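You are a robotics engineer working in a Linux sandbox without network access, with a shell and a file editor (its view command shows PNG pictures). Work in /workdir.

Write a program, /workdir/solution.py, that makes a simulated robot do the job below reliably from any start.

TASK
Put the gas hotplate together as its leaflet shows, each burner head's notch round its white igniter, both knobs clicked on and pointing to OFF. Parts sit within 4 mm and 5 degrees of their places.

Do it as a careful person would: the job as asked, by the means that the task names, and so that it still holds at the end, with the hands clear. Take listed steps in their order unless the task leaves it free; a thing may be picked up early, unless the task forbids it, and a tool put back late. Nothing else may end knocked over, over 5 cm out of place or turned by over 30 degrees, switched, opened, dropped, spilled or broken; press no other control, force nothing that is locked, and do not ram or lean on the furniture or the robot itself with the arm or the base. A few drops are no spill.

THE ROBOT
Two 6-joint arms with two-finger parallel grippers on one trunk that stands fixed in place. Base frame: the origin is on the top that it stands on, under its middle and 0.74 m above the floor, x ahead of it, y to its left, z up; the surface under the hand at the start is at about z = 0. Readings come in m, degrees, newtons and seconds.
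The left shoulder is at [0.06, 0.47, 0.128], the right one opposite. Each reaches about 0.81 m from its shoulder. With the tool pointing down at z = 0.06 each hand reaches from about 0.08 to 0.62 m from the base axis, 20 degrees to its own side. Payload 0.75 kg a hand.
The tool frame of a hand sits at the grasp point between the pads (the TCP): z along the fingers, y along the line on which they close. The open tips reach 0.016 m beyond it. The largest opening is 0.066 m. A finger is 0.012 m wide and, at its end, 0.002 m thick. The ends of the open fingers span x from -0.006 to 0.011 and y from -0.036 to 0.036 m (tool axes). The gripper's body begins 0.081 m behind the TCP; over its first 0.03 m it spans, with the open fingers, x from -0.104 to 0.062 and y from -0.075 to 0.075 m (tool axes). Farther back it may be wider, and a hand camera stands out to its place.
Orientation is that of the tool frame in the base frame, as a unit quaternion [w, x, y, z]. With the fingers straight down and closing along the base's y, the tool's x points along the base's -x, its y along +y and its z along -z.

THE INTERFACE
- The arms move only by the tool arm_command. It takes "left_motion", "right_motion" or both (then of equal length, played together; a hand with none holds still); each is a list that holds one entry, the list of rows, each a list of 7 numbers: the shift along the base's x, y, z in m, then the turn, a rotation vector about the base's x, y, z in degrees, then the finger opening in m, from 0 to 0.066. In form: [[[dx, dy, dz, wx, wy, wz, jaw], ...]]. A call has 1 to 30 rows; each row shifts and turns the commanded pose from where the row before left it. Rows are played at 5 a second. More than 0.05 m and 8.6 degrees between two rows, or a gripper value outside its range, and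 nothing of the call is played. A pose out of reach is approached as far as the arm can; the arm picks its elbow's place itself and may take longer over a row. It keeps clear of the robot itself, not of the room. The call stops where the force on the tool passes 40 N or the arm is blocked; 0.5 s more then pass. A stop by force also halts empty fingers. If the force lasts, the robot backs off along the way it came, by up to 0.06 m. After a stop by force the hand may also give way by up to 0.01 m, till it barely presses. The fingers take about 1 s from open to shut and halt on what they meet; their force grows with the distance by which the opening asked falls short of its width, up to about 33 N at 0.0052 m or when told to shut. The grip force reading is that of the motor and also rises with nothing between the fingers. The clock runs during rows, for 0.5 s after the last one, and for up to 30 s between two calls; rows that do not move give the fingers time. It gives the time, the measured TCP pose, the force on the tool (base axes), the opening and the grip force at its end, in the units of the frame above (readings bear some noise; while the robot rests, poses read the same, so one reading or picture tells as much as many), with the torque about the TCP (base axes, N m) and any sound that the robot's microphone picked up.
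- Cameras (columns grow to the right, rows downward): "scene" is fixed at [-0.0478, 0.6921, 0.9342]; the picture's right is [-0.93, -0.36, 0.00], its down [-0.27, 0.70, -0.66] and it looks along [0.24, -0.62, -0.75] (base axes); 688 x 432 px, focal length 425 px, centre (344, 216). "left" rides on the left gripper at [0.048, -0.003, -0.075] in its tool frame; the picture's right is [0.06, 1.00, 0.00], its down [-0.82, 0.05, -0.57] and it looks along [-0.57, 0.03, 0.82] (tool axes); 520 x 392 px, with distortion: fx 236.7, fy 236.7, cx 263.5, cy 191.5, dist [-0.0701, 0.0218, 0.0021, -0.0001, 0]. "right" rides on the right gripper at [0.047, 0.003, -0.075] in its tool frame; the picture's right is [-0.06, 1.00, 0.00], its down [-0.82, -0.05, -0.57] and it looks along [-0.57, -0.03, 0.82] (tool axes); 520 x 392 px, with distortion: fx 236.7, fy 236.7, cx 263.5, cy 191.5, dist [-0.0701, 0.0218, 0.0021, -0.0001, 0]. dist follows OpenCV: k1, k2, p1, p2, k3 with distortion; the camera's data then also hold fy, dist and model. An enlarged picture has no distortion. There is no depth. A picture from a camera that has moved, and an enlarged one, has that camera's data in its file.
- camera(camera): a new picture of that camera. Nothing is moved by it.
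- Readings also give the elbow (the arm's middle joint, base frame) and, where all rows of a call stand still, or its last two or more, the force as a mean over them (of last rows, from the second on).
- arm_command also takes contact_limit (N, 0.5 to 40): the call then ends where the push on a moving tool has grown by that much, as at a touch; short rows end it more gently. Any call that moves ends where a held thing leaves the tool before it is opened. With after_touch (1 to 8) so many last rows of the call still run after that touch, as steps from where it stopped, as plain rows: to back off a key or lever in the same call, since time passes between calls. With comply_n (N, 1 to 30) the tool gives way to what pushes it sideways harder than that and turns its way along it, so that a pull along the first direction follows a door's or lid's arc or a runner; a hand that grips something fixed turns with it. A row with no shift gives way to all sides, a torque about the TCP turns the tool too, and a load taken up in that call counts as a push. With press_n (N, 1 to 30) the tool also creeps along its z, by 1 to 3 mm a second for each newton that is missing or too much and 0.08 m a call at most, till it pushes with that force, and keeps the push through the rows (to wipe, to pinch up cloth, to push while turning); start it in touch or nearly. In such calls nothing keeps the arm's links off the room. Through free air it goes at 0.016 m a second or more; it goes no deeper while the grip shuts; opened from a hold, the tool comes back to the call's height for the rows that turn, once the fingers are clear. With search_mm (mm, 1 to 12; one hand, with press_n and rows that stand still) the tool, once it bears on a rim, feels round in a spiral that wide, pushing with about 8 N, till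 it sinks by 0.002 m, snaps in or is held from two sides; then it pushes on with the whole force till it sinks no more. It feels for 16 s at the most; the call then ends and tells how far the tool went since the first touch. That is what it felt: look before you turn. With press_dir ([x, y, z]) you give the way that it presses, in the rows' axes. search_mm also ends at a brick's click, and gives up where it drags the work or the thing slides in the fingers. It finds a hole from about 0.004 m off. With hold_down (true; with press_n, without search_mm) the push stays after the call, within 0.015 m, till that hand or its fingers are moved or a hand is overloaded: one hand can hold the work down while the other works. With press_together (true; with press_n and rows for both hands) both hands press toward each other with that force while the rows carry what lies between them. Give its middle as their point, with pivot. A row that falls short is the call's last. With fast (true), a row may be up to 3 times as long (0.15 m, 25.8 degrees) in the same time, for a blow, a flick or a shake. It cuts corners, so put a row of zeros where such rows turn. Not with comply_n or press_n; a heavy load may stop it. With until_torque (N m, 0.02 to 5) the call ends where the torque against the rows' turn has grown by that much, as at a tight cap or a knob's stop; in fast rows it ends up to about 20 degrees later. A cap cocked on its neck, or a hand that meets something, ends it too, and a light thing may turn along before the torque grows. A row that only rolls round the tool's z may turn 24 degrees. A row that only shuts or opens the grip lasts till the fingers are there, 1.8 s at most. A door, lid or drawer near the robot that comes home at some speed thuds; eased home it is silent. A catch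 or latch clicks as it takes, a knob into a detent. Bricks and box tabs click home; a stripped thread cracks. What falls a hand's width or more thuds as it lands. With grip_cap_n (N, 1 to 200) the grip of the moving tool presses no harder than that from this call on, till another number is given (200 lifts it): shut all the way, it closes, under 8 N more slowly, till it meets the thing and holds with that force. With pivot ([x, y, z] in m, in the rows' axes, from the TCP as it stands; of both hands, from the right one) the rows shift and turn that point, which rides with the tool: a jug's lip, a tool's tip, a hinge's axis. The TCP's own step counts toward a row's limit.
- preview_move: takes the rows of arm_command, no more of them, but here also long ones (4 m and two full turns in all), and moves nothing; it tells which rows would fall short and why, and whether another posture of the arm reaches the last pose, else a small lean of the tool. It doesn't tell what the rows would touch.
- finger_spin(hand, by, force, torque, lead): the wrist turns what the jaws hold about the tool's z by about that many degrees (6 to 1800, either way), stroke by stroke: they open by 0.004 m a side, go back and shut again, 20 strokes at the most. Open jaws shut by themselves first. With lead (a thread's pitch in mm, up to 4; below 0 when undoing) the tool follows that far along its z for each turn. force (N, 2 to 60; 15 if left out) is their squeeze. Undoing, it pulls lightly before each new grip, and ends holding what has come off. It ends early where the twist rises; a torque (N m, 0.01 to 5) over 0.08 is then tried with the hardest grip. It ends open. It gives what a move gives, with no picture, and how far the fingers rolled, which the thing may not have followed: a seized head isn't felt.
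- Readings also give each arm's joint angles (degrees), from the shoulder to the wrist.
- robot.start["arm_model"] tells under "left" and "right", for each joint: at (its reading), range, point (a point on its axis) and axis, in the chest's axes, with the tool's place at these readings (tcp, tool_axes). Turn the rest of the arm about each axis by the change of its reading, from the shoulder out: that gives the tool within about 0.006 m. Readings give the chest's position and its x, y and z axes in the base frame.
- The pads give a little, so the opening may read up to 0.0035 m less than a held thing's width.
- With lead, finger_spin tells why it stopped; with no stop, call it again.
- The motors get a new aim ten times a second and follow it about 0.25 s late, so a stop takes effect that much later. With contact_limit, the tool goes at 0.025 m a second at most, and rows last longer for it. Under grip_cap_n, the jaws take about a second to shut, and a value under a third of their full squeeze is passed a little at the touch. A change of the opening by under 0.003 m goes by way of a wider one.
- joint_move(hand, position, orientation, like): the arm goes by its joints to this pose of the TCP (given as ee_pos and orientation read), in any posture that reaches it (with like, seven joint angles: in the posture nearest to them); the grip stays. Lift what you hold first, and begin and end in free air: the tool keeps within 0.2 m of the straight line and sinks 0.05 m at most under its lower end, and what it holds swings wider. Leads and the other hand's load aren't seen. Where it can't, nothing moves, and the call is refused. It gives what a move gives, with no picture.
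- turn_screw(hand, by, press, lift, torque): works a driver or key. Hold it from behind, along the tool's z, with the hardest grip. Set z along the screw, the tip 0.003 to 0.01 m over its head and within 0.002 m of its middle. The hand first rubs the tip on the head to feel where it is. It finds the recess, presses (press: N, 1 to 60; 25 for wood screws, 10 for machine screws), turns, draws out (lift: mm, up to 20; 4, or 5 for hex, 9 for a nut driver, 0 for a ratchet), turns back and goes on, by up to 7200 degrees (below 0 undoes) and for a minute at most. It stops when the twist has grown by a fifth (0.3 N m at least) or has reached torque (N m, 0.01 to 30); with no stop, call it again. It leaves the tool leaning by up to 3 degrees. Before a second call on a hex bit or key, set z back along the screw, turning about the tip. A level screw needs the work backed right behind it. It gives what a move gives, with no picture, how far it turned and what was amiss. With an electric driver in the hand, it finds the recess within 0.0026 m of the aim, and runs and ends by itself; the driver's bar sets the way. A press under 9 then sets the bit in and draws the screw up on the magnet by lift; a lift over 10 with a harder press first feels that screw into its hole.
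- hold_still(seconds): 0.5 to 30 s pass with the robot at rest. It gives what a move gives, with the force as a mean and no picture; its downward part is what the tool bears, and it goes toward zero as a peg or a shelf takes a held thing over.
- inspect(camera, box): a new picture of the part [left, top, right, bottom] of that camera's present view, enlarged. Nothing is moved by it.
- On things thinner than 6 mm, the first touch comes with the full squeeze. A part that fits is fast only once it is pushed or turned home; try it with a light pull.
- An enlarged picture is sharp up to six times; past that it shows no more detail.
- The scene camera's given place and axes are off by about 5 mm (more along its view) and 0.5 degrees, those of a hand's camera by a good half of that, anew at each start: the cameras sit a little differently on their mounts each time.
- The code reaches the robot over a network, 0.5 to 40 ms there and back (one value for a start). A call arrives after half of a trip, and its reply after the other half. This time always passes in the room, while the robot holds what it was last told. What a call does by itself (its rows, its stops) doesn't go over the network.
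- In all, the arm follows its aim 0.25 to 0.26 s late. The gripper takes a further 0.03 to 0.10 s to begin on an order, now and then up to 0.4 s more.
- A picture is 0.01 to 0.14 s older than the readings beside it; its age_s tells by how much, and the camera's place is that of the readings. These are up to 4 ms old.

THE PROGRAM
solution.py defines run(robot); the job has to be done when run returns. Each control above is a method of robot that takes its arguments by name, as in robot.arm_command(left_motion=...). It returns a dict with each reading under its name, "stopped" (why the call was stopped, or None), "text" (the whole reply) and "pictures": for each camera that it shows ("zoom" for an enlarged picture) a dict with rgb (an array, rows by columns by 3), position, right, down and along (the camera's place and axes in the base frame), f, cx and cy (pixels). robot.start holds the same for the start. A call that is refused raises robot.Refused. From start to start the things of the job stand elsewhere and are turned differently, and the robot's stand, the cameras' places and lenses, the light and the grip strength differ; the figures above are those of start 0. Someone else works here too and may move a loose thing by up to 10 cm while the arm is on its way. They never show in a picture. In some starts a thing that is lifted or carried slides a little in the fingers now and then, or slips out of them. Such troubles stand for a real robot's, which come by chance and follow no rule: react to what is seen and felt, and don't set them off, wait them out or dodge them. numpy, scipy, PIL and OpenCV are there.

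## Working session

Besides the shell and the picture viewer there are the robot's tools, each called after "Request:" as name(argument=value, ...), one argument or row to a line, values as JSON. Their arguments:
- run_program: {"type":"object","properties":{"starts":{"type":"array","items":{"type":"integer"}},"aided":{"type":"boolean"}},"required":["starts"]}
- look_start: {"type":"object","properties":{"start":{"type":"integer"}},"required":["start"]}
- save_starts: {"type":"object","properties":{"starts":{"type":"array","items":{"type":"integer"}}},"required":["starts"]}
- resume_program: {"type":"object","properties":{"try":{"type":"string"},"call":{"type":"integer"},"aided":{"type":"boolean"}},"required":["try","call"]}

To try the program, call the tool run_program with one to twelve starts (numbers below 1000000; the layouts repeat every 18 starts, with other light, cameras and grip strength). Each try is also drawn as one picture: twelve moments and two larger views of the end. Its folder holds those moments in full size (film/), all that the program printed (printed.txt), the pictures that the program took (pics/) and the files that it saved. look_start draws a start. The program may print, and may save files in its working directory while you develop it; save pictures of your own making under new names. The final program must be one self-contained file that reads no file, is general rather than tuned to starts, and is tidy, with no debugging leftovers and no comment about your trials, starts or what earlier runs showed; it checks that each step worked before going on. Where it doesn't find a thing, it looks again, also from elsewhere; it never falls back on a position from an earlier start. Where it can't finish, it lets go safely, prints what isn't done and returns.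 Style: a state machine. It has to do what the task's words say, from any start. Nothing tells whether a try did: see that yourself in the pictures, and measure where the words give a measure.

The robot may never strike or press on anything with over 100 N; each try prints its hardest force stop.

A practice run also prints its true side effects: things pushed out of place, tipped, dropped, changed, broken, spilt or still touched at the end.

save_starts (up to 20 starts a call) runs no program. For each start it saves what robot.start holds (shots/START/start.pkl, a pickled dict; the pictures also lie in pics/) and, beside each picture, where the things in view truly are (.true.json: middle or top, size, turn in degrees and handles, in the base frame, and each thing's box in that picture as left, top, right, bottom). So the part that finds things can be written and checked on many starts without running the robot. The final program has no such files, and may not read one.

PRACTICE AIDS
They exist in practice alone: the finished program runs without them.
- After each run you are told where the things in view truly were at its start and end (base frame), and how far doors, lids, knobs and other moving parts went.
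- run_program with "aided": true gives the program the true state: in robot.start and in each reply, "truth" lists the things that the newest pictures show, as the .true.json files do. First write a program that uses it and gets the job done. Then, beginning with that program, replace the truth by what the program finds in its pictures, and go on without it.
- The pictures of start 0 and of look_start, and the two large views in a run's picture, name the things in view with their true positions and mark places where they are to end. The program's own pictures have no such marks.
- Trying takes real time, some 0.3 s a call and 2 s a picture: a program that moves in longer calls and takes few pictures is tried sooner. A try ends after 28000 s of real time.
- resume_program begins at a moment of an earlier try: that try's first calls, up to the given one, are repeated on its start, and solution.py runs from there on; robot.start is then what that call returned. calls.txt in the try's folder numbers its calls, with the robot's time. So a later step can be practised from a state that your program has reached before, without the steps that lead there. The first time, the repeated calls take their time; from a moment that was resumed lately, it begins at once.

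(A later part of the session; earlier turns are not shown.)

```bash
cd /workdir; cat src/g_find.py src/h_bench.py src/i_plan.py
```

```text
# --------------------------------------------------------------------------
# Finding and measuring things
# --------------------------------------------------------------------------

WORKTOP = np.array([[-80.0, -720.0], [800.0, 720.0]])


class Overhead:
    """A view redrawn as seen from straight above, in which to search for level outlines."""

    def __init__(self, view, grain=1.25):
        self.view, self.grain, self.fields = view, grain, {}
        seen = view.on_level(block((0, view.size[0]), (0, view.size[1]), (0,))[:, :2], 0)
        seen = np.vstack([seen, view.on_level(view.project(seen), 110)])[:, :2]
        self.low = np.clip(seen.min(0), WORKTOP[0], WORKTOP[1] - 50)
        high = np.clip(seen.max(0), self.low + 50, WORKTOP[1])
        self.grid = np.dstack(np.meshgrid(*[np.arange(a, b, grain, dtype=np.float32)
                                            for a, b in zip(self.low, high)]))

    def field(self, z):
        if z not in self.fields:
            view = self.view
            pixels = view.project(np.dstack([self.grid, np.full(self.grid.shape[:2], z)]))
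            blur = max(0.4 * self.grain * view.scale_at(view.on_level(view.size / 2, z)[0]), 0.3)
            field = edge_field(view.sample(cv2.GaussianBlur(view.tone, (0, 0), blur), pixels))
            self.fields[z] = field * view.free(pixels)[..., None]
        return self.fields[z]

    def search(self, plan, level, yaws, least, count):
        """Up to count (score, pose) of an outline that stands on a level, best first."""
        plan = np.vstack(plan)
        best = np.full(self.grid.shape[:2], -1, np.float32)
        best_yaw = np.zeros_like(best)
        for yaw in yaws:
            rot, score = turn(z=yaw)[:2, :2], 0
            for z in np.unique(plan[:, 2]):
                edges = plan[plan[:, 2] == z]
                normals = (edges[:, 3:5] @ rot.T)[:, ::-1] * [1, -1]
                score += len(edges) / len(plan) * match(
                    self.field(level + z), edges[:, :2] @ rot.T / self.grain, normals)
            score = cv2.GaussianBlur(score, (0, 0), 0.7)
            best_yaw[score > best] = yaw
            best = np.maximum(best, score)
        found = []
        while len(found) < count and best.max() > least:
            _, score, _, (col, row) = cv2.minMaxLoc(best)
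            found.append((score, pose((*self.grid[row, col], level), turn(z=best_yaw[row, col]))))
            cv2.circle(best, (col, row), int(np.abs(plan[:, :2]).max() / self.grain), -1, -1)
        return found


def around(kind, frame, margin):
    """Points that enclose a part."""
    return apply(frame, drum(kind.radius + margin, 0, kind.height))


def redness(view, frame):
    """The share of red where a knob's skirt would be."""
    pixels = view.project(apply(frame, circle(13, 12, 24)[:, :3]))
    red, green, blue = view.sample(view.rgb, pixels[None])[0].astype(float).T
    free = view.free(pixels)
    return np.sum((red > 1.9 * np.maximum(green, blue)) & free) / max(free.sum(), 1)


def facing(view, kind, frame):
    """The frame turned about its axis to where the part's marks show best."""
    marks = Shape([kind.marks], kind.shape.solid, [])
    width = max(0.6 * view.scale_at(frame[:3, 3]), 1.0)

    def score(turned):
        _, points, pixels, normals = view.outline(marks, turned)
        if not len(points):
            return 0.0
        offset, clarity = view.edges_across(pixels, normals, int(2 * width) + 1)
        return (clarity * np.exp(-0.5 * (offset / width) ** 2)).max(1).sum()

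    return max((frame @ pose(rot=turn(z=yaw)) for yaw in range(0, 360, 3)), key=score)


def measure(view, kind, guess, reach, spread, turned=False):
    """Fits a part that is within reach mm of a guess; if turned, it may point any way."""
    fits = []
    if not kind.period:
        spread = (*spread[:5], 0.01)
    for start in (guess, view.slide(kind.shape, guess, reach)[0]):
        middle = apply(start, (0, 0, kind.height / 2))
        level = apply(guess, (0, 0, kind.height / 2))[2]
        start = pose(view.on_level(view.project(middle), level)[0] - middle) @ start
        if turned and kind.marks is not None:
            centred = Fit([view], kind.shape, start, spread).frame
            start = facing(view, kind, centred)
        fits.append(Fit([view], kind.shape, start, spread))
    best = max(fits, key=lambda fit: fit.support).frame
    ray = best[:3, 3] - view.frame[:3, 3]
    for start in (guess, pose(-0.03 * ray) @ best, pose(0.03 * ray) @ best):
        fits.append(Fit([view], kind.shape, start, spread, slack=0.5))
    return max(fits, key=lambda fit: fit.support)


def believable(view, kind, fit):
    """Whether a fit has found a part of this kind, seen well enough to be sure."""
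    eye = view.frame[:3, 3] - fit.frame[:3, 3]
    in_view = view.free(view.project(around(kind, fit.frame, 0))).mean()
    if fit.count < (60 if in_view > 0.6 else 200) or unit(eye)[2] < 0.55:
        return False
    return fit.support > 0.62 and (redness(view, fit.frame) > 0.5) == (kind is KNOB)


# --------------------------------------------------------------------------
# What is known of the worktop
# --------------------------------------------------------------------------

LYING = (10, 10, 2, 0.3, 0.3, 6)    # spread of a pose that rests on a level
LOOSE = (4, 4, 4, 4, 4, 4)          # spread of a pose that may be askew


@dataclass(eq=False)
class Part:
    kind: Kind
    frame: np.ndarray
    burner: int = 0    # 1 or -1 once it sits on the left or the right burner


class Bench:
    """The hotplate, the leaflet, the parts, and the cameras' ways of finding them."""

    def __init__(self, robot):
        self.robot = robot
        self.arms = [Arm(robot, side) for side in ("left", "right")]
        self.lens = robot.start["pictures"]["scene"]
        self.scene_frame = camera_frame(self.lens)
        self.plate = self.leaflet = None
        self.parts = []

    def scene(self, points=None):
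        """The scene camera's view, enlarged on some points."""
        box = box_round(View(self.lens, self.scene_frame), points)
        picture = self.robot.inspect(camera="scene", box=box)["pictures"]["zoom"]
        view = View(picture, self.scene_frame)
        for arm in self.arms:
            view.hide(arm.hulls(), np.eye(4))
        return view

    def clearance(self, points, but=None):
        """How far the points stay from everything but the worktop and one part."""
        things = [(part.kind.shape, part.frame) for part in self.parts if part is not but]
        things += [(PLATE, self.plate), (LEAFLET, self.leaflet)]
        distances = [shape.solid(*apply(inv(frame), points).T).min()
                     for shape, frame in things if frame is not None]
        return min(stand_solid(*points.T).min(), *distances, 1000)

    def travel(self, arm, goal, load=None):
        """Takes the hand over a pose by the lowest way that keeps it and its load clear."""
        points = hand_points(arm.gap)
        if load:
            points = np.vstack([points, apply(arm.grip, load.kind.shape.edges[::3, :3]),
                                apply(arm.grip, np.vstack(load.kind.shape.hulls)[::3])])
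        start, ways = arm.tool, []
        for level in (45, 70, 95, 110, 125, 160, 200):
            ends = [raised(end, max(level - apply(end, points)[:, 2].min(), 0))
                    for end in (start, goal)]
            for radius in (None, 480, 400, 300):
                way = [arm.drawn_in(end, np.inf) for end in ends]
                way[1:1] = [arm.drawn_in(end, radius) for end in ends if radius]
                if min(map(arm.room, way)) < 2:
                    continue
                path = arm.route(way, 25)[len(arm.route(way[:1], 25)) - 1:]
                swept = np.vstack([apply(arm.tool_at(joints), points) for joints in path])
                ways.append((self.clearance(swept, load), way))
                if ways[-1][0] > 18:
                    break
            if ways and ways[-1][0] > 18:
                break
        if not ways or max(clear for clear, _ in ways) < 3:
            raise Trouble("no clear way for the hand")
        best = max(clear for clear, _ in ways)
        way = next(way for clear, way in ways if clear > min(best - 2, 18))
        for _ in range(4):
            if way[0][2, 3] - arm.tool[2, 3] > 5:
                arm.move(way[0])
        arm.move(*way[1:])

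    @staticmethod
    def station(arm, angle, radius, height, pitch):
        """A pose given round the arm's shoulder, the angle counting toward the other arm."""
        rot = turn(z=-np.sign(arm.shoulder[1]) * angle)
        return pose(np.r_[arm.shoulder[:2], height] + rot @ (radius, 0, 0),
                    rot @ turn(y=-pitch) @ TOOL_DOWN)

    def park(self, arm):
        """Takes the hand up and over to its own side."""
        arm.fix = np.eye(4)
        rest = self.station(arm, -25, 250, 190, 0)
        if norm(between(arm.tool, rest)) > 30:
            self.travel(arm, rest)

    def find_plate(self, look):
        """Searches the views that look(points) gives for the hotplate."""
        overhead = Overhead(look(None), grain=3.5)
        for _, guess in overhead.search(PLATE_PLAN, PLATE_HEIGHT, range(0, 360, 2), 0.15, 2):
            fit = Fit([look(apply(guess, 1.08 * PLATE.hulls[0]))], PLATE, guess,
                      (20, 20, 15, 3, 3, 5), slack=5)
            if fit.support > 0.55 and fit.count > 200:
                self.plate = pose((*fit.frame[:2, 3], PLATE_HEIGHT), turn(z=yaw_of(fit.frame)))
                return fit.frame
        return None

    def find_leaflet(self):
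        """Looks for the board behind the hotplate, so as to keep the hands off it."""
        view = self.scene(apply(self.plate, block((80, 400), (-380, 380), (-62, 210))))
        view.hide(PLATE.hulls, self.plate)
        starts = []
        for x, y, yaw in block((130, 190), (-100, 0, 100), range(-9, 10, 3)):
            guess = self.plate @ pose((x, y, -PLATE_HEIGHT), turn(z=yaw))
            start, score = view.slide(LEAFLET, guess, 70)
            middle = apply(start, (76, 0, 132))
            starts.append((score, pose(view.on_level(view.project(middle), 132)[0] - middle) @ start))
        starts.sort(key=lambda entry: -entry[0])
        fit = max((Fit([view], LEAFLET, start, (50, 50, 0.3, 0.03, 0.03, 8), slack=10)
                   for _, start in starts[:8]), key=lambda fit: fit.support)
        self.leaflet = fit.frame if fit.support > 0.45 else None

    def sight_fingers(self, arm):
        """Corrects the camera's place on the hand by where it sees the fingertips."""
        shifts = []
        for opening in (66, 45, 30):
            arm.set_jaw(opening)
            fingers = finger_shape(arm.gap)
            view = arm.look(apply(arm.tool, block((-8, 18), (-42, 42), (-8, 18))))
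            view.frame = arm.given_mount
            view.hidden[:] = 0
            view.smooth = np.minimum(view.smooth, 230) / 5
            starts = [view.slide(fingers, pose(depth * view.frame[:3, 2]), 8)[0]
                      for depth in (-4, 0, 4)]
            fit = max((Fit([view], fingers, np.eye(4), (4, 4, 4, 0.1, 0.1, 0.3), start=start)
                       for start in starts), key=lambda fit: fit.support)
            if fit.support > 0.6:
                shifts.append(between(np.eye(4), fit.frame))
        arm.set_jaw(arm.OPEN)
        if shifts:
            arm.mount = inv(moved(np.eye(4), np.median(shifts, axis=0))) @ arm.given_mount
        return bool(shifts)

    def viewpoint(self, arm, target, distance, yaw, pitch=0.0):
        """The tool pose from which the camera looks at a point; yaw counts from straight out."""
        rot = turn(z=arm.outward(target) + yaw) @ turn(y=-pitch) @ TOOL_DOWN
        camera = pose(rot=rot) @ arm.mount
        return pose(target - distance * camera[:3, 2] - camera[:3, 3], rot)

    def sight_plate(self, arm):
        """Views the hotplate from several postures; gives (arm, joints, hotplate in camera)."""
        side = np.sign(apply(inv(self.plate), arm.shoulder)[1])
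        sightings, fingers_seen = [], False
        for x, y, distance, yaw, pitch in (
                (-30, 30, 230, 50, -5), (-60, 0, 190, 55, -5), (-30, 60, 200, -70, -10),
                (-40, 60, 270, -10, 15), (-30, 80, 180, 0, -20), (-30, 70, 200, 120, -10),
                (-40, 70, 220, 80, 12)):
            goal = self.viewpoint(arm, apply(self.plate, (x, side * y, 0)), distance,
                                  side * yaw, pitch)
            goal = arm.drawn_in(goal, np.inf)
            if arm.room(goal) < 2 or self.clearance(apply(goal, hand_points(arm.OPEN))) < 35:
                continue
            self.travel(arm, goal)
            fingers_seen = fingers_seen or self.sight_fingers(arm)
            view = arm.look(box=[60, 0, 460, 300])
            fits = []
            for twist in (-4, 0, 4):
                start = view.slide(PLATE, self.plate @ pose(rot=turn(z=twist)), 45)[0]
                fits.append(Fit([view], PLATE, start, (20, 20, 20, 6, 6, 6), slack=5))
            fit = max(fits, key=lambda fit: fit.support)
            if fit.support > 0.6 and fit.count > 200:
                sightings.append((arm, arm.joints, inv(view.frame) @ fit.frame))
        self.park(arm)
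        return sightings if fingers_seen else []

    def calibrate(self, sightings):
        """Solves for the joint offsets and the hotplate's pose; gives the mean miss in mm."""
        def unpack(values):
            plate = moved(self.plate, np.r_[values[:2], 0, 0, 0, values[2]])
            own = dict(zip(self.arms, values[3:].reshape(2, 12)))
            return (plate, {arm: own[arm][:6] for arm in own},
                    {arm: moved(np.eye(4), own[arm][6:]) @ arm.mount for arm in own})

        def misses(values):
            plate, offsets, mounts = unpack(values)
            return np.array([
                between(plate, arm.chain.forward(joints + offsets[arm])[0] @ mounts[arm] @ seen)
                for arm, joints, seen in sightings])

        spread = np.r_[15, 15, 2, np.tile([2, 0.7, 0.7, 4, 4, 5, 0.2, 0.2, 0.2, 0.3, 0.3, 0.2], 2)]
        noise = np.array([0.5, 0.5, 0.5, 0.15, 0.15, 0.15])
        values = least_squares(lambda v: np.r_[(misses(v) / noise).ravel(), v / spread],
                               np.zeros(len(spread)), loss="soft_l1", f_scale=2).x
        miss = norm(misses(values)[:, :3], axis=1).mean()
        self.plate, offsets, mounts = unpack(values)
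        for arm in self.arms:
            arm.offsets, arm.mount = offsets[arm], mounts[arm]
        return miss

    def correct_scene_camera(self, seen):
        """Shifts and turns the scene camera so that it sees the hotplate where it is."""
        def misses(step):
            placed = moved(self.scene_frame, step) @ inv(self.scene_frame) @ seen
            return np.r_[between(self.plate, placed) / (1, 1, 1, 0.3, 0.3, 0.1),
                         step / (6, 6, 6, 0.5, 0.5, 0.5)]

        self.scene_frame = moved(self.scene_frame, least_squares(misses, np.zeros(6)).x)

    def lacking(self):
        return [kind for kind in LEAFLET_ORDER if sum(p.kind is kind for p in self.parts) < 2]

    def taken(self, kind, frame):
        """Whether something known is already where this part would be."""
        middle = apply(frame, (0, 0, kind.height / 2))
        fixtures = [(PLATE, self.plate)] + [(LEAFLET, self.leaflet)] * (self.leaflet is not None)
        if any(shape.solid(*apply(inv(place), middle)) < 3 for shape, place in fixtures):
            return True
        if any(norm(middle[:2] - arm.shoulder[:2]) < 90 for arm in self.arms):
            return True
        return any(norm(middle[:2] - part.frame[:2, 3]) < 0.6 * max(kind.radius, part.kind.radius)
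                   for part in self.parts)

    def spot(self, view, look):
        """Adds the parts that show in a view, each one checked in an enlarged view of its own."""
        view.hide(PLATE.hulls, self.plate)
        overhead = Overhead(view)
        for kind in (PAN, GRATE, KNOB, HEAD, CAP):
            if kind not in self.lacking():
                continue
            yaws = range(0, 90, 3) if kind is GRATE else (0,)
            for _, guess in overhead.search(kind.plan, 0, yaws, 0.25, 4):
                if kind not in self.lacking() or self.taken(kind, guess):
                    continue
                if (redness(view, guess) > 0.5) != (kind is KNOB):
                    continue
                close = look(around(kind, guess, 20))
                fit = measure(close, kind, guess, 8, LYING, turned=True)
                if believable(close, kind, fit) and not self.taken(kind, fit.frame):
                    self.parts.append(Part(kind, fit.frame))

    def sweep(self, arm, stations):
        """Looks down on the worktop from some stations, as long as a part is lacking."""
        for station in stations:
            if self.lacking():
                self.travel(arm, self.station(arm, *station))
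                self.spot(arm.look(), arm.look)

    def seated(self, kind, burner):
        return next((p for p in self.parts if p.kind is kind and p.burner == burner), None)

    def seat(self, kind, burner):
        """The pose in which a part belongs; a cap goes by its head."""
        seat = self.plate @ pose((kind.seat[0], burner * BURNER_Y, kind.seat[1]))
        if kind is CAP and self.seated(HEAD, burner):
            seat[:2, 3] = apply(self.seated(HEAD, burner).frame, (0, 0, HEAD.height))[:2]
        return seat

    def take_bearings(self, arm, views):
        """Corrects the arm by where the hotplate shows in its views; tells whether it does."""
        shape = joined(PLATE, [(part.kind.shape, inv(self.plate) @ part.frame)
                               for part in self.parts if part.burner])
        starts = (self.plate, views[0].slide(shape, self.plate, 12)[0])
        fit = max((Fit(views, shape, self.plate, (5, 5, 5, 0.1, 0.1, 0.5), start=start)
                   for start in starts), key=lambda fit: fit.support)
        if fit.support < 0.5 or fit.count < 60:
            return False
        arm.fix = self.plate @ inv(fit.frame) @ arm.fix
        return True


# --------------------------------------------------------------------------
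# Choosing who takes which part where, and by which hold
# --------------------------------------------------------------------------

@dataclass(eq=False)
class Errand:
    part: Part
    arm: Arm
    hold: Hold
    tool: np.ndarray      # the tool's pose in the part's frame
    target: np.ndarray    # the part's pose at the end
    burner: int           # 0 if the part is only put down for the next hand
    cost: float


def awkwardness(bench, arm, part, hold, tool):
    """How cramped the arm and the open hand are at a pose; infinite if it is impossible."""
    if norm(tool[:2, 3] - arm.shoulder[:2]) > 760:
        return np.inf
    room = arm.room(tool)
    if room < 5 or arm.room(raised(tool, 70)) < 2.5:
        return np.inf
    clear = bench.clearance(apply(tool, hand_points(hold.opening)), part)
    if clear < 1:
        return np.inf
    return 10 / min(room, 25) + 10 / (min(clear, 25) + 2) + abs(arm.posture(tool)[5]) / 600


def plan_errand(bench, arm, part, target, burner, leans):
    """The easiest way for an arm to take a part to a pose, or None."""
    kind, errands = part.kind, []
    angles = np.arange(0, 360, kind.step)
    period = kind.period if burner or kind is GRATE else 0
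    for lean in leans:
        for hold in kind.holds:
            taking, leaving = (
                np.array([awkwardness(bench, arm, part, hold, frame @ hold.tool(angle, lean))
                          for angle in angles]) for frame in (part.frame, target))
            if kind is HEAD and burner:    # the camera has to see the notch
                leaving += np.where(np.abs(wrap(angles)) > 50, np.inf, np.abs(wrap(angles)) / 200)
            costs = taking[:, None] + leaving + abs(lean) / 20
            if period:
                costs[(angles[:, None] - angles) % period > 0] = np.inf
            first, last = np.unravel_index(costs.argmin(), costs.shape)
            errands.append(Errand(part, arm, hold, hold.tool(angles[first], lean),
                                  target @ pose(rot=turn(z=angles[last] - angles[first])),
                                  burner, costs.min()))
    return easiest(errands)


def easiest(errands):
    return min((errand for errand in errands if errand and np.isfinite(errand.cost)),
               key=lambda errand: errand.cost, default=None)


def plan_seating(bench, part, burners):
    return easiest(plan_errand(bench, arm, part, bench.seat(part.kind, burner), burner, (0,))
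                   for burner in burners for arm in bench.arms)


def free_spots(bench, part):
    """Places on the worktop between the arms, the roomiest first."""
    outline = np.vstack([part.kind.shape.edges[::3, :3], [(0, 0, 5)]])
    outline = np.vstack([outline * (scale, scale, 0.5) for scale in (1.05, 0.6)])
    spots = [pose(at, bench.plate[:3, :3])
             for at in block(range(84, 330, 6), range(-180, 181, 10), (0,))]
    rated = []
    for spot in spots:
        stretch = max(norm(spot[:2, 3] - arm.shoulder[:2]) for arm in bench.arms)
        stretch -= norm(part.kind.holds[0].at[:2])
        if stretch < 560:
            clear = bench.clearance(apply(spot, outline), part)
            if clear > 8:
                rated.append((min(clear, 45) - max(stretch - 490, 0) / 6, spot))
    chosen = []
    for _, spot in sorted(rated, key=lambda entry: -entry[0]):
        if all(norm(spot[:2, 3] - other[:2, 3]) > 22 for other in chosen):
            chosen.append(spot)
    return chosen


def plan_passing(bench, part, burners):
    """An errand that puts a part where an arm can take it to one of the burners."""
    arm = min(bench.arms, key=lambda arm: norm(part.frame[:2, 3] - arm.shoulder[:2]))
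    lying = part.frame
    for leans in ((0,), (10, -10, 20, -20), (30, -30, 40, -40)):
        errands = []
        for spot in free_spots(bench, part)[:4]:
            errand = plan_errand(bench, arm, part, spot, 0, leans)
            if errand:
                part.frame = errand.target
                onward = plan_seating(bench, part, burners)
                part.frame = lying
                errand.cost += onward.cost if onward else np.inf
                errands.append(errand)
        if easiest(errands):
            return easiest(errands)
    return None
```

```bash
cd /workdir; cat dev/spy.py dev/build.sh dev/p.sh dev/show.py dev/ed.py dev/plan_test.py dev/steps.py dev/data.py dev/core.py
```

```text
# ---- development only ----
import pickle, time, traceback
class Spy:
    def __init__(s, robot):
        s._r = robot; s.start = robot.start; s.Refused = robot.Refused; s.log = []; s.notes = []; s.truth = robot.start.get('truth'); s.t = 0
    def __getattr__(s, name):
        def call(**k):
            r = getattr(s._r, name)(**k)
            e = {a: b for a, b in r.items() if a not in ('pictures', 'text')}
            e.update(n=len(s.log) + 1, call=name, args=k, tag=None, pics={c: {a: b for a, b in p.items() if a != 'rgb'} for c, p in r.get('pictures', {}).items()})
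            s.log.append(e); s.t = r.get('time', s.t)
            if r.get('truth') and e['pics']: s.truth = r['truth']
            odd = {a: b for a, b in r.items() if a not in s.start and 'mean force' not in a and 'allow' not in a and 'times;' not in a and a not in ('truth', 'taken')}
            if odd: say('REPLY', odd)
            return r
        return call
SPY = None
def say(*a):
    print(f'[{len(SPY.log)} {SPY.t:.0f}s]', *[np.round(x, 2) if isinstance(x, (np.ndarray, float)) else x for x in a])
def note(what, **k):
    SPY.notes.append(dict(what=what, n=len(SPY.log), **k))
def vec(F): return between(np.eye(4), F)
def hook(owner, name, after):
    f = getattr(owner, name) if not isinstance(owner, dict) else owner[name]
    def g(*a, **k):
        r = f(*a, **k); after(r, *a, **k); return r
    g.__name__ = name
    if isinstance(owner, dict): owner[name] = g
    else: setattr(owner, name, g)
def _looked(v, arm, *a, **k):
    v.n = len(SPY.log); SPY.log[-1].update(frame=v.frame, tool=arm.tool, gap=arm.gap, side=arm.side, joints=arm.joints)
def _scened(v, b, *a, **k):
    v.n = len(SPY.log); SPY.log[-1].update(frame=v.frame)
def true_of(kind, F):
    T = [t for t in SPY.truth or [] if kind.name in t['name']]
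    if not T: return ''
    c = apply(F, (0, 0, kind.height / 2)); t = min(T, key=lambda t: norm(np.array(t['centre']) * 1000 - c))
    return f"| truth off {np.round(c - np.array(t['centre']) * 1000, 1)} yaw {wrap(yaw_of(F) - t['yaw'] - 90, kind.period) if kind.period else 0:.1f} tilt {t['tilt']}"
def _measured(fit, view, kind, guess, reach, spread, turned=False):
    note('measure', view=view.n, frame=view.frame, kind=kind.name, guess=guess, reach=reach, spread=spread, turned=turned, out=fit.frame, support=fit.support)
    if not turned or fit.support > .45: say('  meas', kind.name, 'sup', fit.support, fit.count, 'at', fit.frame[:3, 3].round(1), f'yaw {yaw_of(fit.frame):.1f} tilt {tilt_of(fit.frame):.1f} d', between(guess, fit.frame).round(1), true_of(kind, fit.frame))
def _moved(r, arm, *goals, **k):
    note('move', side=arm.side, err=between(goals[-1], arm.tool), joints=arm.joints, want=arm.posture(goals[-1]), lag=arm.lag, force=arm.force, k=k, at=arm.tool[:3, 3])
hook(Arm, 'look', _looked); hook(Bench, 'scene', _scened); hook(globals(), 'measure', _measured); hook(Arm, 'move', _moved)
hook(Bench, 'calibrate', lambda r, b, s: say('calib', len(s), 'miss', r, 'plate', vec(b.plate), *[(a.offsets.round(1), between(a.given_mount, a.mount).round(1)) for a in b.arms]))
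hook(Bench, 'find_leaflet', lambda r, b: (note('leaflet', plate=b.plate, leaflet=b.leaflet), say('leaflet', None if b.leaflet is None else (apply(b.leaflet, (96, 0, 0)).round(), round(yaw_of(b.leaflet) - 90)))))
def _wrap_state(name):
    f = getattr(Assembly, name)
    def g(self):
        e = self.errand
        say(name.upper(), *((e.part.kind.name, e.arm.side, 'burner', e.burner, 'from', e.part.frame[:3, 3].round(), 'to', e.target[:3, 3].round(), f'cost {e.cost:.2f} lean {180 - tilt_of(e.tool):.0f} yaws {yaw_of(e.part.frame @ e.tool):.0f} {yaw_of(e.target @ e.tool):.0f}') if name == 'approach' else ()))
        note('state', name=name, kind=e and e.part.kind.name)
        r = f(self)
        if name == 'verify': say('  off target', between(e.target, e.part.frame).round(1), 'seated', e.part.burner)
        if name in ('align', 'insert', 'click', 'put_down') and e.arm.grip is not None: say('  miss', e.arm.miss(e.target @ inv(e.arm.grip)), 'gap', e.arm.gap)
        return r
    setattr(Assembly, name, g)
for _s in State:
    if _s is not State.DONE: _wrap_state(_s.name.lower())
hook(Assembly, 'look_at_load', lambda r, a: say('    grip vs plan', between(inv(a.errand.tool), a.errand.arm.grip).round(1), 'gap', a.errand.arm.gap))
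_tb = Bench.take_bearings
FITS = []
hook(Fit, '__init__', lambda r, f, *a, **k: FITS.append(f))
def _take_bearings(b, arm, views, *a, **k):
    t = arm.tool; FITS.clear(); r = _tb(b, arm, views, *a, **k); f = max(FITS, key=lambda f: f.support)
    for view in views: note('bearings', view=view.n, frame=view.frame, out=f.frame, plate=b.plate, parts=[(p.kind.name, p.frame) for p in b.parts if p.burner], hidden=np.packbits(view.hidden), ok=r)
    say('  bearings', r, 'sup', f.support, f.count, between(t, arm.tool)); return r
Bench.take_bearings = _take_bearings
def _trace(name):
    f = getattr(Arm, name)
    def g(arm, *a, **k):
        n = len(SPY.notes); t = arm.tool; f0 = arm.force[2]
        try: return f(arm, *a, **k)
        finally:
            M = [m for m in SPY.notes[n:] if m['what'] == 'move']
            z0 = a[0][2, 3] if name == 'lower' else t[2, 3]
            if M: say(' ', name, f'{t[2, 3] - z0:.1f}/{f0:.0f}', ' '.join(f"{m['at'][2] - z0:.1f}/{m['force'][2]:.0f}" for m in M), 'stray', max(norm(m['at'][:2] - t[:2, 3]) for m in M))
    setattr(Arm, name, g)
_trace('lower'); _trace('rise')
_run = run
def run(robot):
    global SPY
    np.set_printoptions(suppress=True, linewidth=200, legacy='1.25')
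    SPY = Spy(robot); t = time.time()
    try: _run(SPY)
    except Exception: print(traceback.format_exc())
    finally:
        pickle.dump(SPY.log, open('log.pkl', 'wb')); pickle.dump(SPY.notes, open('notes.pkl', 'wb'))
        print(f'real {time.time() - t:.0f} s, cpu {time.process_time():.0f} s, pictures', sum(bool(e['pics']) for e in SPY.log)); print('.' + ' ' * 2500 + '.')
#!/bin/bash
# build.sh final | build.sh [extra files]
cd /workdir
if [ "$1" = final ]; then cat src/[a-z]_*.py > solution.py; else cat src/[a-z]_*.py "$@" dev/spy.py $POST > solution.py; fi
python3 -c "import ast;ast.parse(open('solution.py').read())" && wc -l solution.py
#!/bin/bash
# p.sh run from to : compact print of calls from..to
awk -v a=${2:-0} -v b=${3:-99999} '{ if (match($0,/^\[[0-9]+/)) n=substr($0,2,RLENGTH-1)+0; if (n>=a && n<=b) print }' /workdir/runs/$1/printed.txt | sed -E 's/ [0-9]+s\]/]/; s/ +/ /g; s/\[ /[/g; s/ \]/]/g; s/burner (head|cap)/\1/; s/drip //; s/truth off/T/' | cut -c1-${W:-210}
"""show.py run n n ... : pictures with what was fitted on them"""
from core import *
import sys
KN={k.name:k for k in LEAFLET_ORDER}
def notes(run): return pickle.load(open(f'/workdir/runs/{run}/notes.pkl','rb'))
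def view_of(L,n,frame=None):
    e=L[n-1]; v=View(pic(e),e['frame'] if frame is None else frame)
    if 'tool' in e: v.hide(finger_shape(e['gap']).hulls,v.frame@inv(e['frame'])@e['tool'],1.)
    return v
def show(run,ns,scale=1):
    L,P=load(run); N=notes(run); ims=[]
    for n in ns:
        if 'file' not in L[n-1]: continue
        v=view_of(L,n); items=[]
        for m in N:
            if m.get('view')!=n: continue
            C=v.frame@inv(m['frame'])
            if m['what']=='measure': items.append((KN[m['kind']].shape,C@m['out']))
            if m['what']=='bearings':
                items.append((joined(PLATE,[(KN[k].shape,inv(m['plate'])@F) for k,F in m['parts']]),C@m['out']))
                if len(items)==1: v.hidden=np.unpackbits(m['hidden'])[:v.hidden.size].reshape(v.hidden.shape)
        im=draw(v,items,scale); cv2.putText(im,f'{run} {n}',(4,14),0,.45,(0,255,255)); ims.append(im)
    return ims
if __name__=='__main__':
    ims=[]; run=None
    for a in sys.argv[1:]:
        if 'start' in a: run=a
        else: ims+=show(run,range(int(a.split('-')[0]),int(a.split('-')[-1])+1))
    mont(ims,min(len(ims),3 if len(ims)<7 else 4),'/workdir/pics/m1.png')
def sub(path, old, new):
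    path='/workdir/'+path; s=open(path).read(); assert s.count(old)==1,(path,s.count(old),old); open(path,'w').write(s.replace(old,new))
def span(path, first, until, new):
    """replace from `first` up to (not including) `until` (None: the end)"""
    path='/workdir/'+path; s=open(path).read(); assert s.count(first)==1,(path,s.count(first),first); i=s.index(first); j=len(s) if until is None else s.index(until,i+1); open(path,'w').write(s[:i]+new+s[j:])
from core import *
import sys,time
KIND={'drip pan':PAN,'burner head':HEAD,'burner cap':CAP,'small grate':GRATE,'red knob':KNOB}
def things(s):
    T={}
    for c in('scene','left','right'):
        for t in json.load(open(f'../shots/{s}/pics/000_{c}.true.json'))['things']: T[(t['name'],*t['centre'])]=t
    return list(T.values())
def setup(s):
    class R: start=pickle.load(open(f'../shots/{s}/start.pkl','rb'))
    A=Assembly(R); b=A.bench
    for t in things(s):
        F=pose((t['centre'][0]*1000,t['centre'][1]*1000,0),turn(z=t['yaw']+90))
        if 'gas' in t['name']: b.plate=F@pose((21.5,0,62))
        elif 'leaf' in t['name']: b.leaflet=F@pose((-96.5,0,0))
        elif t['name'] in KIND: b.parts.append(Part(KIND[t['name']],F))
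    return A,b
def move(arm,*g,**k): arm.joints=arm.route(g)[-1]; arm.last=g
Arm.move=move
if __name__=='__main__':
  for s in map(int,sys.argv[1:]):
    A,b=setup(s); t=time.time(); out=[]
    try:
      for a in b.arms: b.park(a)
      while A.choose() is State.APPROACH:
        e=A.errand; a=e.arm
        for o in b.arms:
            if o is not a: b.park(o)
        a.gap=66; b.travel(a,raised(e.part.frame@e.tool,70)); a.move(raised(e.part.frame@e.tool,25)); a.grip=inv(e.tool); a.gap=e.hold.width
        b.travel(a,e.target@e.tool,e.part); z=(a.tool@a.grip)[2,3]; n=len(a.last); a.grip=None; a.gap=66; a.move(raised(e.target@e.tool,55))
        e.part.frame=e.target; e.part.burner=e.burner
        out.append(f"{e.part.kind.name.split()[-1][0]}{a.side[0].upper()}{e.burner or tuple(map(int,e.target[:2,3]))} c{e.cost:.1f} z{z:.0f}{'v'*(n>1)}"+(f' lean{180-tilt_of(e.tool):.0f}' if tilt_of(e.tool)<179 else ''))
    except Trouble as x: out.append('TROUBLE '+str(x))
    print(s,len(b.parts),sum(bool(p.burner) for p in b.parts),f'{time.time()-t:.0f}s',' | '.join(out))
from core import *
import sys
run,a,b=sys.argv[1],int(sys.argv[2]),int(sys.argv[3])
L,P=load(run)
class R: start=pickle.load(open(f"../shots/{int(run.split('start')[1])%18}/start.pkl",'rb'))
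for side in['left','right']:
    arm=Arm(R,side)
    for e in L[:b]:
        if e['call']=='arm_command' and side+'_motion' in e['args']:
            prev=arm.joints; t0=cmd=arm.tool
            for r in e['args'][side+'_motion'][0]: cmd=moved(cmd,np.r_[np.array(r[:3])*1000,r[3:6]])
            arm._take(e); qc=arm.chain.solve(cmd,arm.joints)
            if e['n']>=a: print(e['n'],side[0],len(e['args'][side+'_motion'][0]),'cmd',None if qc is None else (qc-prev).round(2),'dq',(arm.joints-prev).round(2),'d',between(t0,arm.tool)[:3].round(1),'F',arm.force.round(1),f'{arm.gap:.1f}')
import pickle,glob,cv2,numpy as np,json
np.set_printoptions(suppress=True,precision=2,linewidth=200)
def load(run):
    L=pickle.load(open(f'/workdir/runs/{run}/log.pkl','rb'))
    files=[f for f in sorted(glob.glob(f'/workdir/runs/{run}/pics/*.png'),key=lambda f:int(f.split('/')[-1].split('_')[0])) if '/000_' not in f]
    P=[e for e in L if e['pics']]
    assert len(P)==len(files),(len(P),len(files))
    for e,f in zip(P,files):
        e['file']=f; e['pic']=list(e['pics'].values())[0]
    return L,P
def pic(e):
    p=dict(e['pic']); p['rgb']=cv2.imread(e['file'])[:,:,::-1].copy(); return p
def ortho(p,x0,x1,y0,y1,z,res):
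    xs=np.arange(x1,x0,-res); ys=np.arange(y1,y0,-res)
    X,Y=np.meshgrid(xs,ys,indexing='ij')
    D=np.stack([X,Y,X*0+z],-1)-p['position']
    w=D@p['along']
    return cv2.remap(p['rgb'],(p['cx']+p['f']*(D@p['right'])/w).astype('f4'),(p['cy']+p['f']*(D@p['down'])/w).astype('f4'),cv2.INTER_LINEAR)
import glob
for _f in sorted(glob.glob('/workdir/src/[a-z]_*.py')): exec(compile(open(_f).read(),_f,'exec'))
from data import *
def draw(view,items,scale=2):
    im=cv2.resize(view.rgb[:,:,::-1],None,fx=scale,fy=scale,interpolation=cv2.INTER_CUBIC)
    m=cv2.resize(view.hidden,im.shape[1::-1],interpolation=cv2.INTER_NEAREST)
    cv2.drawContours(im,cv2.findContours(m,cv2.RETR_LIST,cv2.CHAIN_APPROX_NONE)[0],-1,(255,128,0),1)
    for shape,frame in items:
        _,P,px,n=view.outline(shape,frame)
        if len(P)==0: continue
        off,cl=view.edges_across(px,n,4)
        w=max(.8,.15*view.scale_at(frame[:3,3]))
        ok=(cl*np.exp(-.5*(off/w)**2)).max(1)>.25
        for p,o in zip(px,ok): cv2.circle(im,tuple(np.round(((p+.5)*scale-.5)*8).astype(int)),8 if scale>1.2 else 5,(0,255,0) if o else (255,0,255),-1,cv2.LINE_AA,3)
    return im
def bundle(build,dims,obs,fixed=(),iters=8,w0=3,sd=2.0):
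    """obs: list of [view, frame]"""
    keys=[k for k in dims if k not in fixed]; d0=dict(dims)
    for it in range(iters):
        sh=build(dims); shs=[build({**dims,k:dims[k]+1e-4}) for k in keys]
        K=len(keys); A=np.eye(K)/sd**2; b=np.array([d0[k]-dims[k] for k in keys])/sd**2; back=[]; sup=[]
        for o in obs:
            v,F=o; idx,P,px,n=v.outline(sh,F)
            width=max(.8,w0*0.7**it)
            off,cl=v.edges_across(px,n,int(2.5*width)+2)
            f=Fit.__new__(Fit); f.frame=F
            rows,miss,w,hit=f._equations((v,P,px,n,off,cl,width)); sup.append(hit.mean())
            eye=apply(inv(F),v.frame[:3,3])
            D=np.array([np.sum(((s.contour(eye)[0][idx]-P)@F[:3,:3].T)*rows[:,:3],1)/1e-4 for s in shs]).T
            U=rows.T@(rows*w[:,None])+np.eye(6)*.01; W=rows.T@(D*w[:,None]); g=rows.T@(w*miss)
            Ui=inv(U); A+=D.T@(D*w[:,None])-W.T@Ui@W; b+=D.T@(w*miss)-W.T@Ui@g; back.append((Ui,W,g))
        x=np.linalg.solve(A,b)
        for k,dx in zip(keys,x): dims[k]+=dx
        for o,(Ui,W,g) in zip(obs,back): o[1]=moved(o[1],Ui@(g-W@x))
    s=np.sqrt(np.diag(inv(A)))
    print(' '.join(f'{k}={dims[k]:.2f}({e:.2f})' for k,e in zip(keys,s)),'support',np.round(sup,2) if len(sup)<12 else np.mean(sup))
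    return build(dims)
from mont import mont
```

```bash
cd /workdir; for r in 0 7 11 3; do echo "=== $r"; W=260 dev/p.sh 011_start$r | grep -v '^\. *\.$' | tail -16; done
```

```text
=== 0
[1059] INSERT
[1066] REPLY {'heard': 'snap'}
[1071] lower 14.0/0 10.6/2 9.2/2 8.2/2 7.3/2 6.4/2 4.2/3 3.2/7 3.2/15 stray 1.34
[1071] miss [0.02 0.34 0.69 0.23 -0.1 -0.33] gap 9.6
[1071] CLICK
[1084] lower 5.3/-1 5.3/3 5.2/7 5.2/10 5.2/14 5.2/19 stray 0.14
[1084] miss [0.02 0.24 0.69 0.23 -0.1 -0.33] gap 9.6
[1084] RELEASE
[1091] rise 0.0/4 2.9/-3 7.6/-3 13.5/-3 24.7/-3 29.6/-3 stray 1.02
[1091] VERIFY
[1093] bearings True sup 0.86 962 [0.1 -0.06 -0.26 -0.07 0.02 -0.08]
[1094] meas knob sup 0.9 201 at [259.8 -104.8 65.5] yaw 1.2 tilt 0.3 d [0. 0.2 -0.3 0.3 -0.1 1.4] | T [-2.2 -1.9 -1.] yaw 0.2 tilt 0
[1094] off target [-0. -0. -1. 0.3 -0.1 1.7] seated -1
[1094] CHOOSE
[1094] FINISH
real 2137 s, cpu 77 s, pictures 209
=== 7
[1038] CHOOSE
[1038] APPROACH knob right burner 0 from [406. -394. 0.] to [114. -10. 0.] cost 4.75 lean 0 yaws -142 180
[1041] meas knob sup 0.83 203 at [407.1 -393.5 0.7] yaw -140.6 tilt 0.9 d [1.4 0.4 0.3 -0.4 -0.7 1.4] | T [-1. -0.3 0.2] yaw 1.4 tilt 0
[1046] meas knob sup 0.85 202 at [407.5 -393.9 0.9] yaw -140.8 tilt 0.9 d [0.4 -0.4 0.2 -0.9 -0.4 -0.2] | T [-0.6 -0.7 0.4] yaw 1.2 tilt 0
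[1051] meas knob sup 0.9 187 at [407.3 -393.6 0.6] yaw -141.3 tilt 0.6 d [-0.2 0.3 -0.2 -0.5 -0.2 -0.4] | T [-0.7 -0.5 0.1] yaw 0.7 tilt 0
[1051] GRASP
[1065] lower 15.9/1 14.4/2 11.5/2 8.6/1 8.0/2 5.9/2 4.5/2 2.8/1 1.5/2 -0.8/2 stray 1.98
[1071] rise 0.0/7 3.5/-3 7.5/-3 15.6/-4 24.4/-3 stray 0.36
[1072] meas knob sup 0.89 129 at [407.2 -392.5 24.1] yaw -142.5 tilt 0.8 d [0.1 0.2 -0.8 0.2 0.6 -1.3] | T [-0.6 0.4 -0.4] yaw -1.5 tilt 0
[1072] grip vs plan [-0.2 -0.1 -0.1 -0.7 0.4 1.4] gap 10.1
[1072] CARRY
[1074] REPLY {'stopped in row 20 (right hand)': 'the held thing left the tool; the commanded pose is now the measured one'}
CARRY: stopped in row 20 (right hand): the held thing left the tool; the commanded pose is now the measured one
[1074] RECOVER
[1074] FINISH
real 2103 s, cpu 85 s, pictures 190
=== 11
[489] CHOOSE
[489] APPROACH head left burner 0 from [566. 331. -3.] to [138. 10. 0.] cost 4.54 lean 0 yaws -82 90
[493] meas head sup 0.96 266 at [562.4 332.9 -0.1] yaw 82.9 tilt 0.3 d [-3.9 1.8 2.6 -0.1 -0.1 -0.4] | T [-2.7 2.9 -0.1] yaw -0.1 tilt 0
[498] meas head sup 0.96 263 at [562.3 333. 0.1] yaw 82.8 tilt 0.2 d [-0. 0.1 0.2 0. -0.2 -0.1] | T [-2.7 3. 0.1] yaw -0.2 tilt 0
[503] meas head sup 0.95 257 at [562.2 333.1 -0.] yaw 83.1 tilt 0.2 d [-0.1 0. -0.1 0.1 -0.2 0.3] | T [-2.8 3. -0.] yaw 0.1 tilt 0
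[503] GRASP
[511] lower 14.3/1 12.7/1 8.9/2 8.1/2 7.1/2 5.8/1 4.2/2 1.9/2 0.3/2 stray 1.43
[519] rise 0.0/6 0.9/-3 1.4/-2 4.7/-4 9.8/-3 16.2/-4 25.7/-3 stray 0.92
[520] meas head sup 0.88 212 at [562.4 332.8 25.4] yaw 83.3 tilt 0.2 d [1.2 0.9 -0.1 0.1 -0.4 0.2] | T [-2.6 2.8 0.4] yaw 0.3 tilt 0
[520] grip vs plan [-0.6 -0.2 -0.9 0.5 0. -0.5] gap 37.6
[520] CARRY
[522] REPLY {'heard': 'thud', 'stopped in row 10 (left hand)': 'the held thing left the tool; the commanded pose is now the measured one'}
CARRY: stopped in row 10 (left hand): the held thing left the tool; the commanded pose is now the measured one
[522] RECOVER
[522] FINISH
real 963 s, cpu 60 s, pictures 125
=== 3
[830] bearings True sup 0.9 362 [0.26 0.47 -0.19 -0.01 -0. 0.27]
[831] meas grate sup 0.83 253 at [371.6 -154.7 57.1] yaw -0.5 tilt 0.4 d [0.2 -0.3 -0.1 -0.4 -0.1 0.1] | T [2.6 -0.6 0.1] yaw -0.5 tilt 0
[831] off target [-0.6 -0.7 1.1 -0.4 -0.1 0.1] seated -1
[831] CHOOSE
[831] APPROACH grate right burner 1 from [81. -308. -1.] to [374. 22. 56.] cost 3.85 lean 0 yaws -85 -1
[834] meas grate sup 0.84 281 at [79.3 -306.7 0.8] yaw 5.1 tilt 0.5 d [-1.7 1. 1.8 -0.1 0.5 0.2] | T [-0.5 3.4 0.8] yaw -0.9 tilt 0
[838] meas grate sup 0.83 241 at [79.5 -306.8 0.7] yaw 5.1 tilt 0.3 d [0.1 -0.1 -0.1 -0. 0.3 -0.] | T [-0.4 3.2 0.7] yaw -0.9 tilt 0
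[844] meas grate sup 0.72 207 at [79.4 -306.4 0.3] yaw 5.0 tilt 0.3 d [-0. 0.3 -0.4 0.2 0.1 -0.1] | T [-0.5 3.5 0.3] yaw -1.0 tilt 0
[844] GRASP
[862] lower 26.3/2 23.2/3 21.9/3 20.0/3 18.3/3 16.4/3 14.7/3 13.1/3 11.6/3 9.8/3 7.8/3 5.8/3 3.1/3 1.7/2 0.6/3 -0.4/2 stray 1.68
[868] rise 0.0/10 3.7/-6 6.9/-10 13.7/-10 24.8/-9 stray 1.85
[869] meas grate sup 0.45 107 at [77.4 -306.4 24.3] yaw 3.9 tilt 3.2 d [0.3 -0.6 -0.3 3.4 -0. -1.] | T [-0.6 2.4 6.2] yaw -1.1 tilt 16
GRASP: the grate is not in the hand
[869] RECOVER
[869] FINISH
real 1620 s, cpu 76 s, pictures 170
```

```bash
cd /workdir; W=250 dev/p.sh 011_start4 | grep -v '^\. *\.$' | tail -62
```

```text
[994] ALIGN
[996] meas knob sup 0.89 129 at [267.4 -156.6 92.1] yaw -1.1 tilt 1.4 d [-0.2 -0.1 -0.6 -0.8 -0.3 -1.4] | T [3.3 1.7 -1.4] yaw -1.1 tilt 1
[996] grip vs plan [-0. -0.2 -0.1 -0.8 0.2 1.1] gap 9.9
[996] bearings True sup 0.84 360 [-0.8 0.58 0.43 0.04 -0.08 0.11]
[1001] meas knob sup 0.88 129 at [266.7 -152.5 89.7] yaw 0.3 tilt 0.5 d [-0. -0. -0.1 -0. -0.1 -0.] | T [2.7 2.6 -0.8] yaw -0.7 tilt 1
[1001] grip vs plan [-0. -0.2 0. -0.9 0.4 1.1] gap 9.9
[1001] bearings True sup 0.82 362 [-0.19 0.04 -0.38 0.02 -0.08 0.04]
[1005] meas knob sup 0.88 129 at [266.4 -151.2 81.3] yaw 0.1 tilt 0.4 d [0. -0. 0.1 -0. 0. -0.] | T [2.4 2.9 -1.2] yaw -0.9 tilt 1
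[1005] grip vs plan [0. -0.2 -0.1 -0.9 0.3 1.1] gap 9.9
[1005] bearings True sup 0.82 326 [0.06 -0.14 0.17 -0.02 -0.03 0.03]
[1014] miss [-0.09 0.15 -13.11 0.31 -0.39 0.02] gap 9.9
[1014] INSERT
[1020] lower 17.1/0 15.8/2 14.3/2 13.5/9 stray 0.66
[1020] miss [-0.58 0.75 -9.7 0.43 -0.05 0.16] gap 9.9
[1020] CLICK
[1028] REPLY {'heard': 'snap'}
[1038] lower 15.7/3 15.4/2 14.9/2 13.9/4 13.6/6 9.5/6 8.1/3 6.7/3 5.0/4 5.0/16 5.1/18 5.0/20 5.0/23 stray 2.88
[1038] miss [2. -0.99 1.02 0.11 -0.03 -0.11] gap 9.9
[1038] RELEASE
[1046] rise 0.0/5 0.9/-3 2.2/-3 4.9/-3 10.4/-4 20.9/-4 30.7/-4 stray 1.96
[1046] VERIFY
[1048] bearings True sup 0.85 283 [0.16 -0.23 0.08 -0.02 0.01 -0.08]
[1049] meas knob sup 0.9 200 at [264.5 -150.7 65.4] yaw 1.5 tilt 0.3 d [1.7 -1.1 -0.1 -0.2 -0.3 1.1] | T [2.5 2.3 -1.1] yaw 0.5 tilt 0
[1049] off target [-0.3 -0.2 -1.1 -0.2 -0.3 1.2] seated -1
[1049] CHOOSE
[1049] APPROACH knob right burner 1 from [322. -461. -1.] to [264. 25. 66.] cost 2.57 lean 0 yaws -85 -180
[1052] meas knob sup 0.83 197 at [321.4 -462.4 0.8] yaw 94.6 tilt 0.7 d [-0.3 -1.9 1.5 0.3 -0.3 -0.7] | T [5.3 4.5 0.3] yaw -0.4 tilt 0
[1057] meas knob sup 0.85 199 at [321.3 -462.8 0.8] yaw 96.1 tilt 0.4 d [-0.1 -0.4 -0.1 0.2 0.4 1.5] | T [5.4 4.2 0.3] yaw 1.1 tilt 0
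[1062] meas knob sup 0.87 180 at [321.3 -463. 0.8] yaw 94.7 tilt 0.4 d [0.1 -0.2 -0. 0.3 -0.3 -1.4] | T [5.2 3.9 0.3] yaw -0.3 tilt 0
[1062] GRASP
[1074] lower 17.2/2 13.7/3 12.3/2 10.7/3 8.6/2 6.4/3 5.3/2 2.6/2 1.6/3 0.3/2 stray 1.41
[1080] rise 0.0/5 3.0/-4 6.6/-4 13.2/-4 26.5/-4 stray 2.5
[1081] meas knob sup 0.88 128 at [321.8 -462.7 26.9] yaw 94.6 tilt 0.8 d [-0.5 1.7 -0.1 0.6 -0.2 0.1] | T [4.8 3.1 0.4] yaw 0.6 tilt 0
[1081] grip vs plan [-1.6 -0.4 -0.2 -0. -0.4 -0.1] gap 9.9
[1081] CARRY
[1084] ALIGN
[1086] meas knob sup 0.94 132 at [264.4 26.4 92.8] yaw 0.6 tilt 0.7 d [0.1 0.1 -0.6 0.1 0.2 0.3] | T [2.6 2.4 -0.7] yaw 0.6 tilt 1
[1086] grip vs plan [-1.7 -0.3 0.4 -0.2 -0.2 -0.4] gap 9.9
[1086] bearings True sup 0.77 461 [-0.39 -0.52 0.35 0.18 0.1 -0.03]
[1090] meas knob sup 0.95 129 at [264. 24.7 89.3] yaw 0.3 tilt 0.3 d [0. 0. 0. 0. 0. 0.1] | T [2. 1.8 -0.2] yaw 1.3 tilt 1
[1090] grip vs plan [-1.7 -0.3 0.3 -0.2 -0.2 -0.5] gap 9.9
[1090] bearings True sup 0.78 479 [-0.12 -0.01 -0.08 0.02 0.09 -0.05]
[1095] meas knob sup 0.92 130 at [263.6 24.6 77.5] yaw -1.2 tilt 1.0 d [-0. -0.1 -0.1 -0.7 0.1 -1.4] | T [2.7 1.8 -1.] yaw -0.2 tilt 1
[1095] grip vs plan [-1.7 -0.4 0.4 0.5 -0.1 0.9] gap 9.9
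[1095] bearings True sup 0.79 406 [-0.19 0.14 0.13 0.03 -0.2 -0.05]
[1105] miss [0.36 -0.13 -10.29 0.8 -0.42 -0.04] gap 9.9
[1105] INSERT
[1113] REPLY {'heard': 'snap'}
[1116] lower 14.3/-0 13.1/2 9.2/2 9.0/-1 8.7/2 8.1/3 6.3/3 4.0/4 3.1/10 stray 0.73
[1116] miss [0.09 0.25 0.91 0.69 -0.31 0.16] gap 9.9
[1116] CLICK
[1130] lower 5.1/-0 5.1/2 5.1/7 5.1/12 5.1/16 5.0/17 5.0/18 5.0/18 stray 0.33
[1130] miss [-0.03 0.07 0.97 0.12 -0.07 0.19] gap 9.9
[1130] RELEASE
[1138] rise 0.0/1 7.0/-2 9.2/-2 15.6/-3 24.0/-3 27.9/-3 31.9/2 stray 1.14
[1138] VERIFY
[1140] bearings True sup 0.8 984 [0.37 -0.39 -0.14 0.05 -0.12 0.03]
[1141] meas knob sup 0.9 199 at [264.1 25.3 65.2] yaw 1.6 tilt 0.7 d [0.1 -0.1 -0.3 0.7 0. 1.5] | T [2.1 2.1 -1.3] yaw 0.6 tilt 0
[1141] off target [0.1 -0.1 -1.3 0.7 0. 1.3] seated 1
[1141] CHOOSE
[1141] FINISH
real 2203 s, cpu 88 s, pictures 208
```

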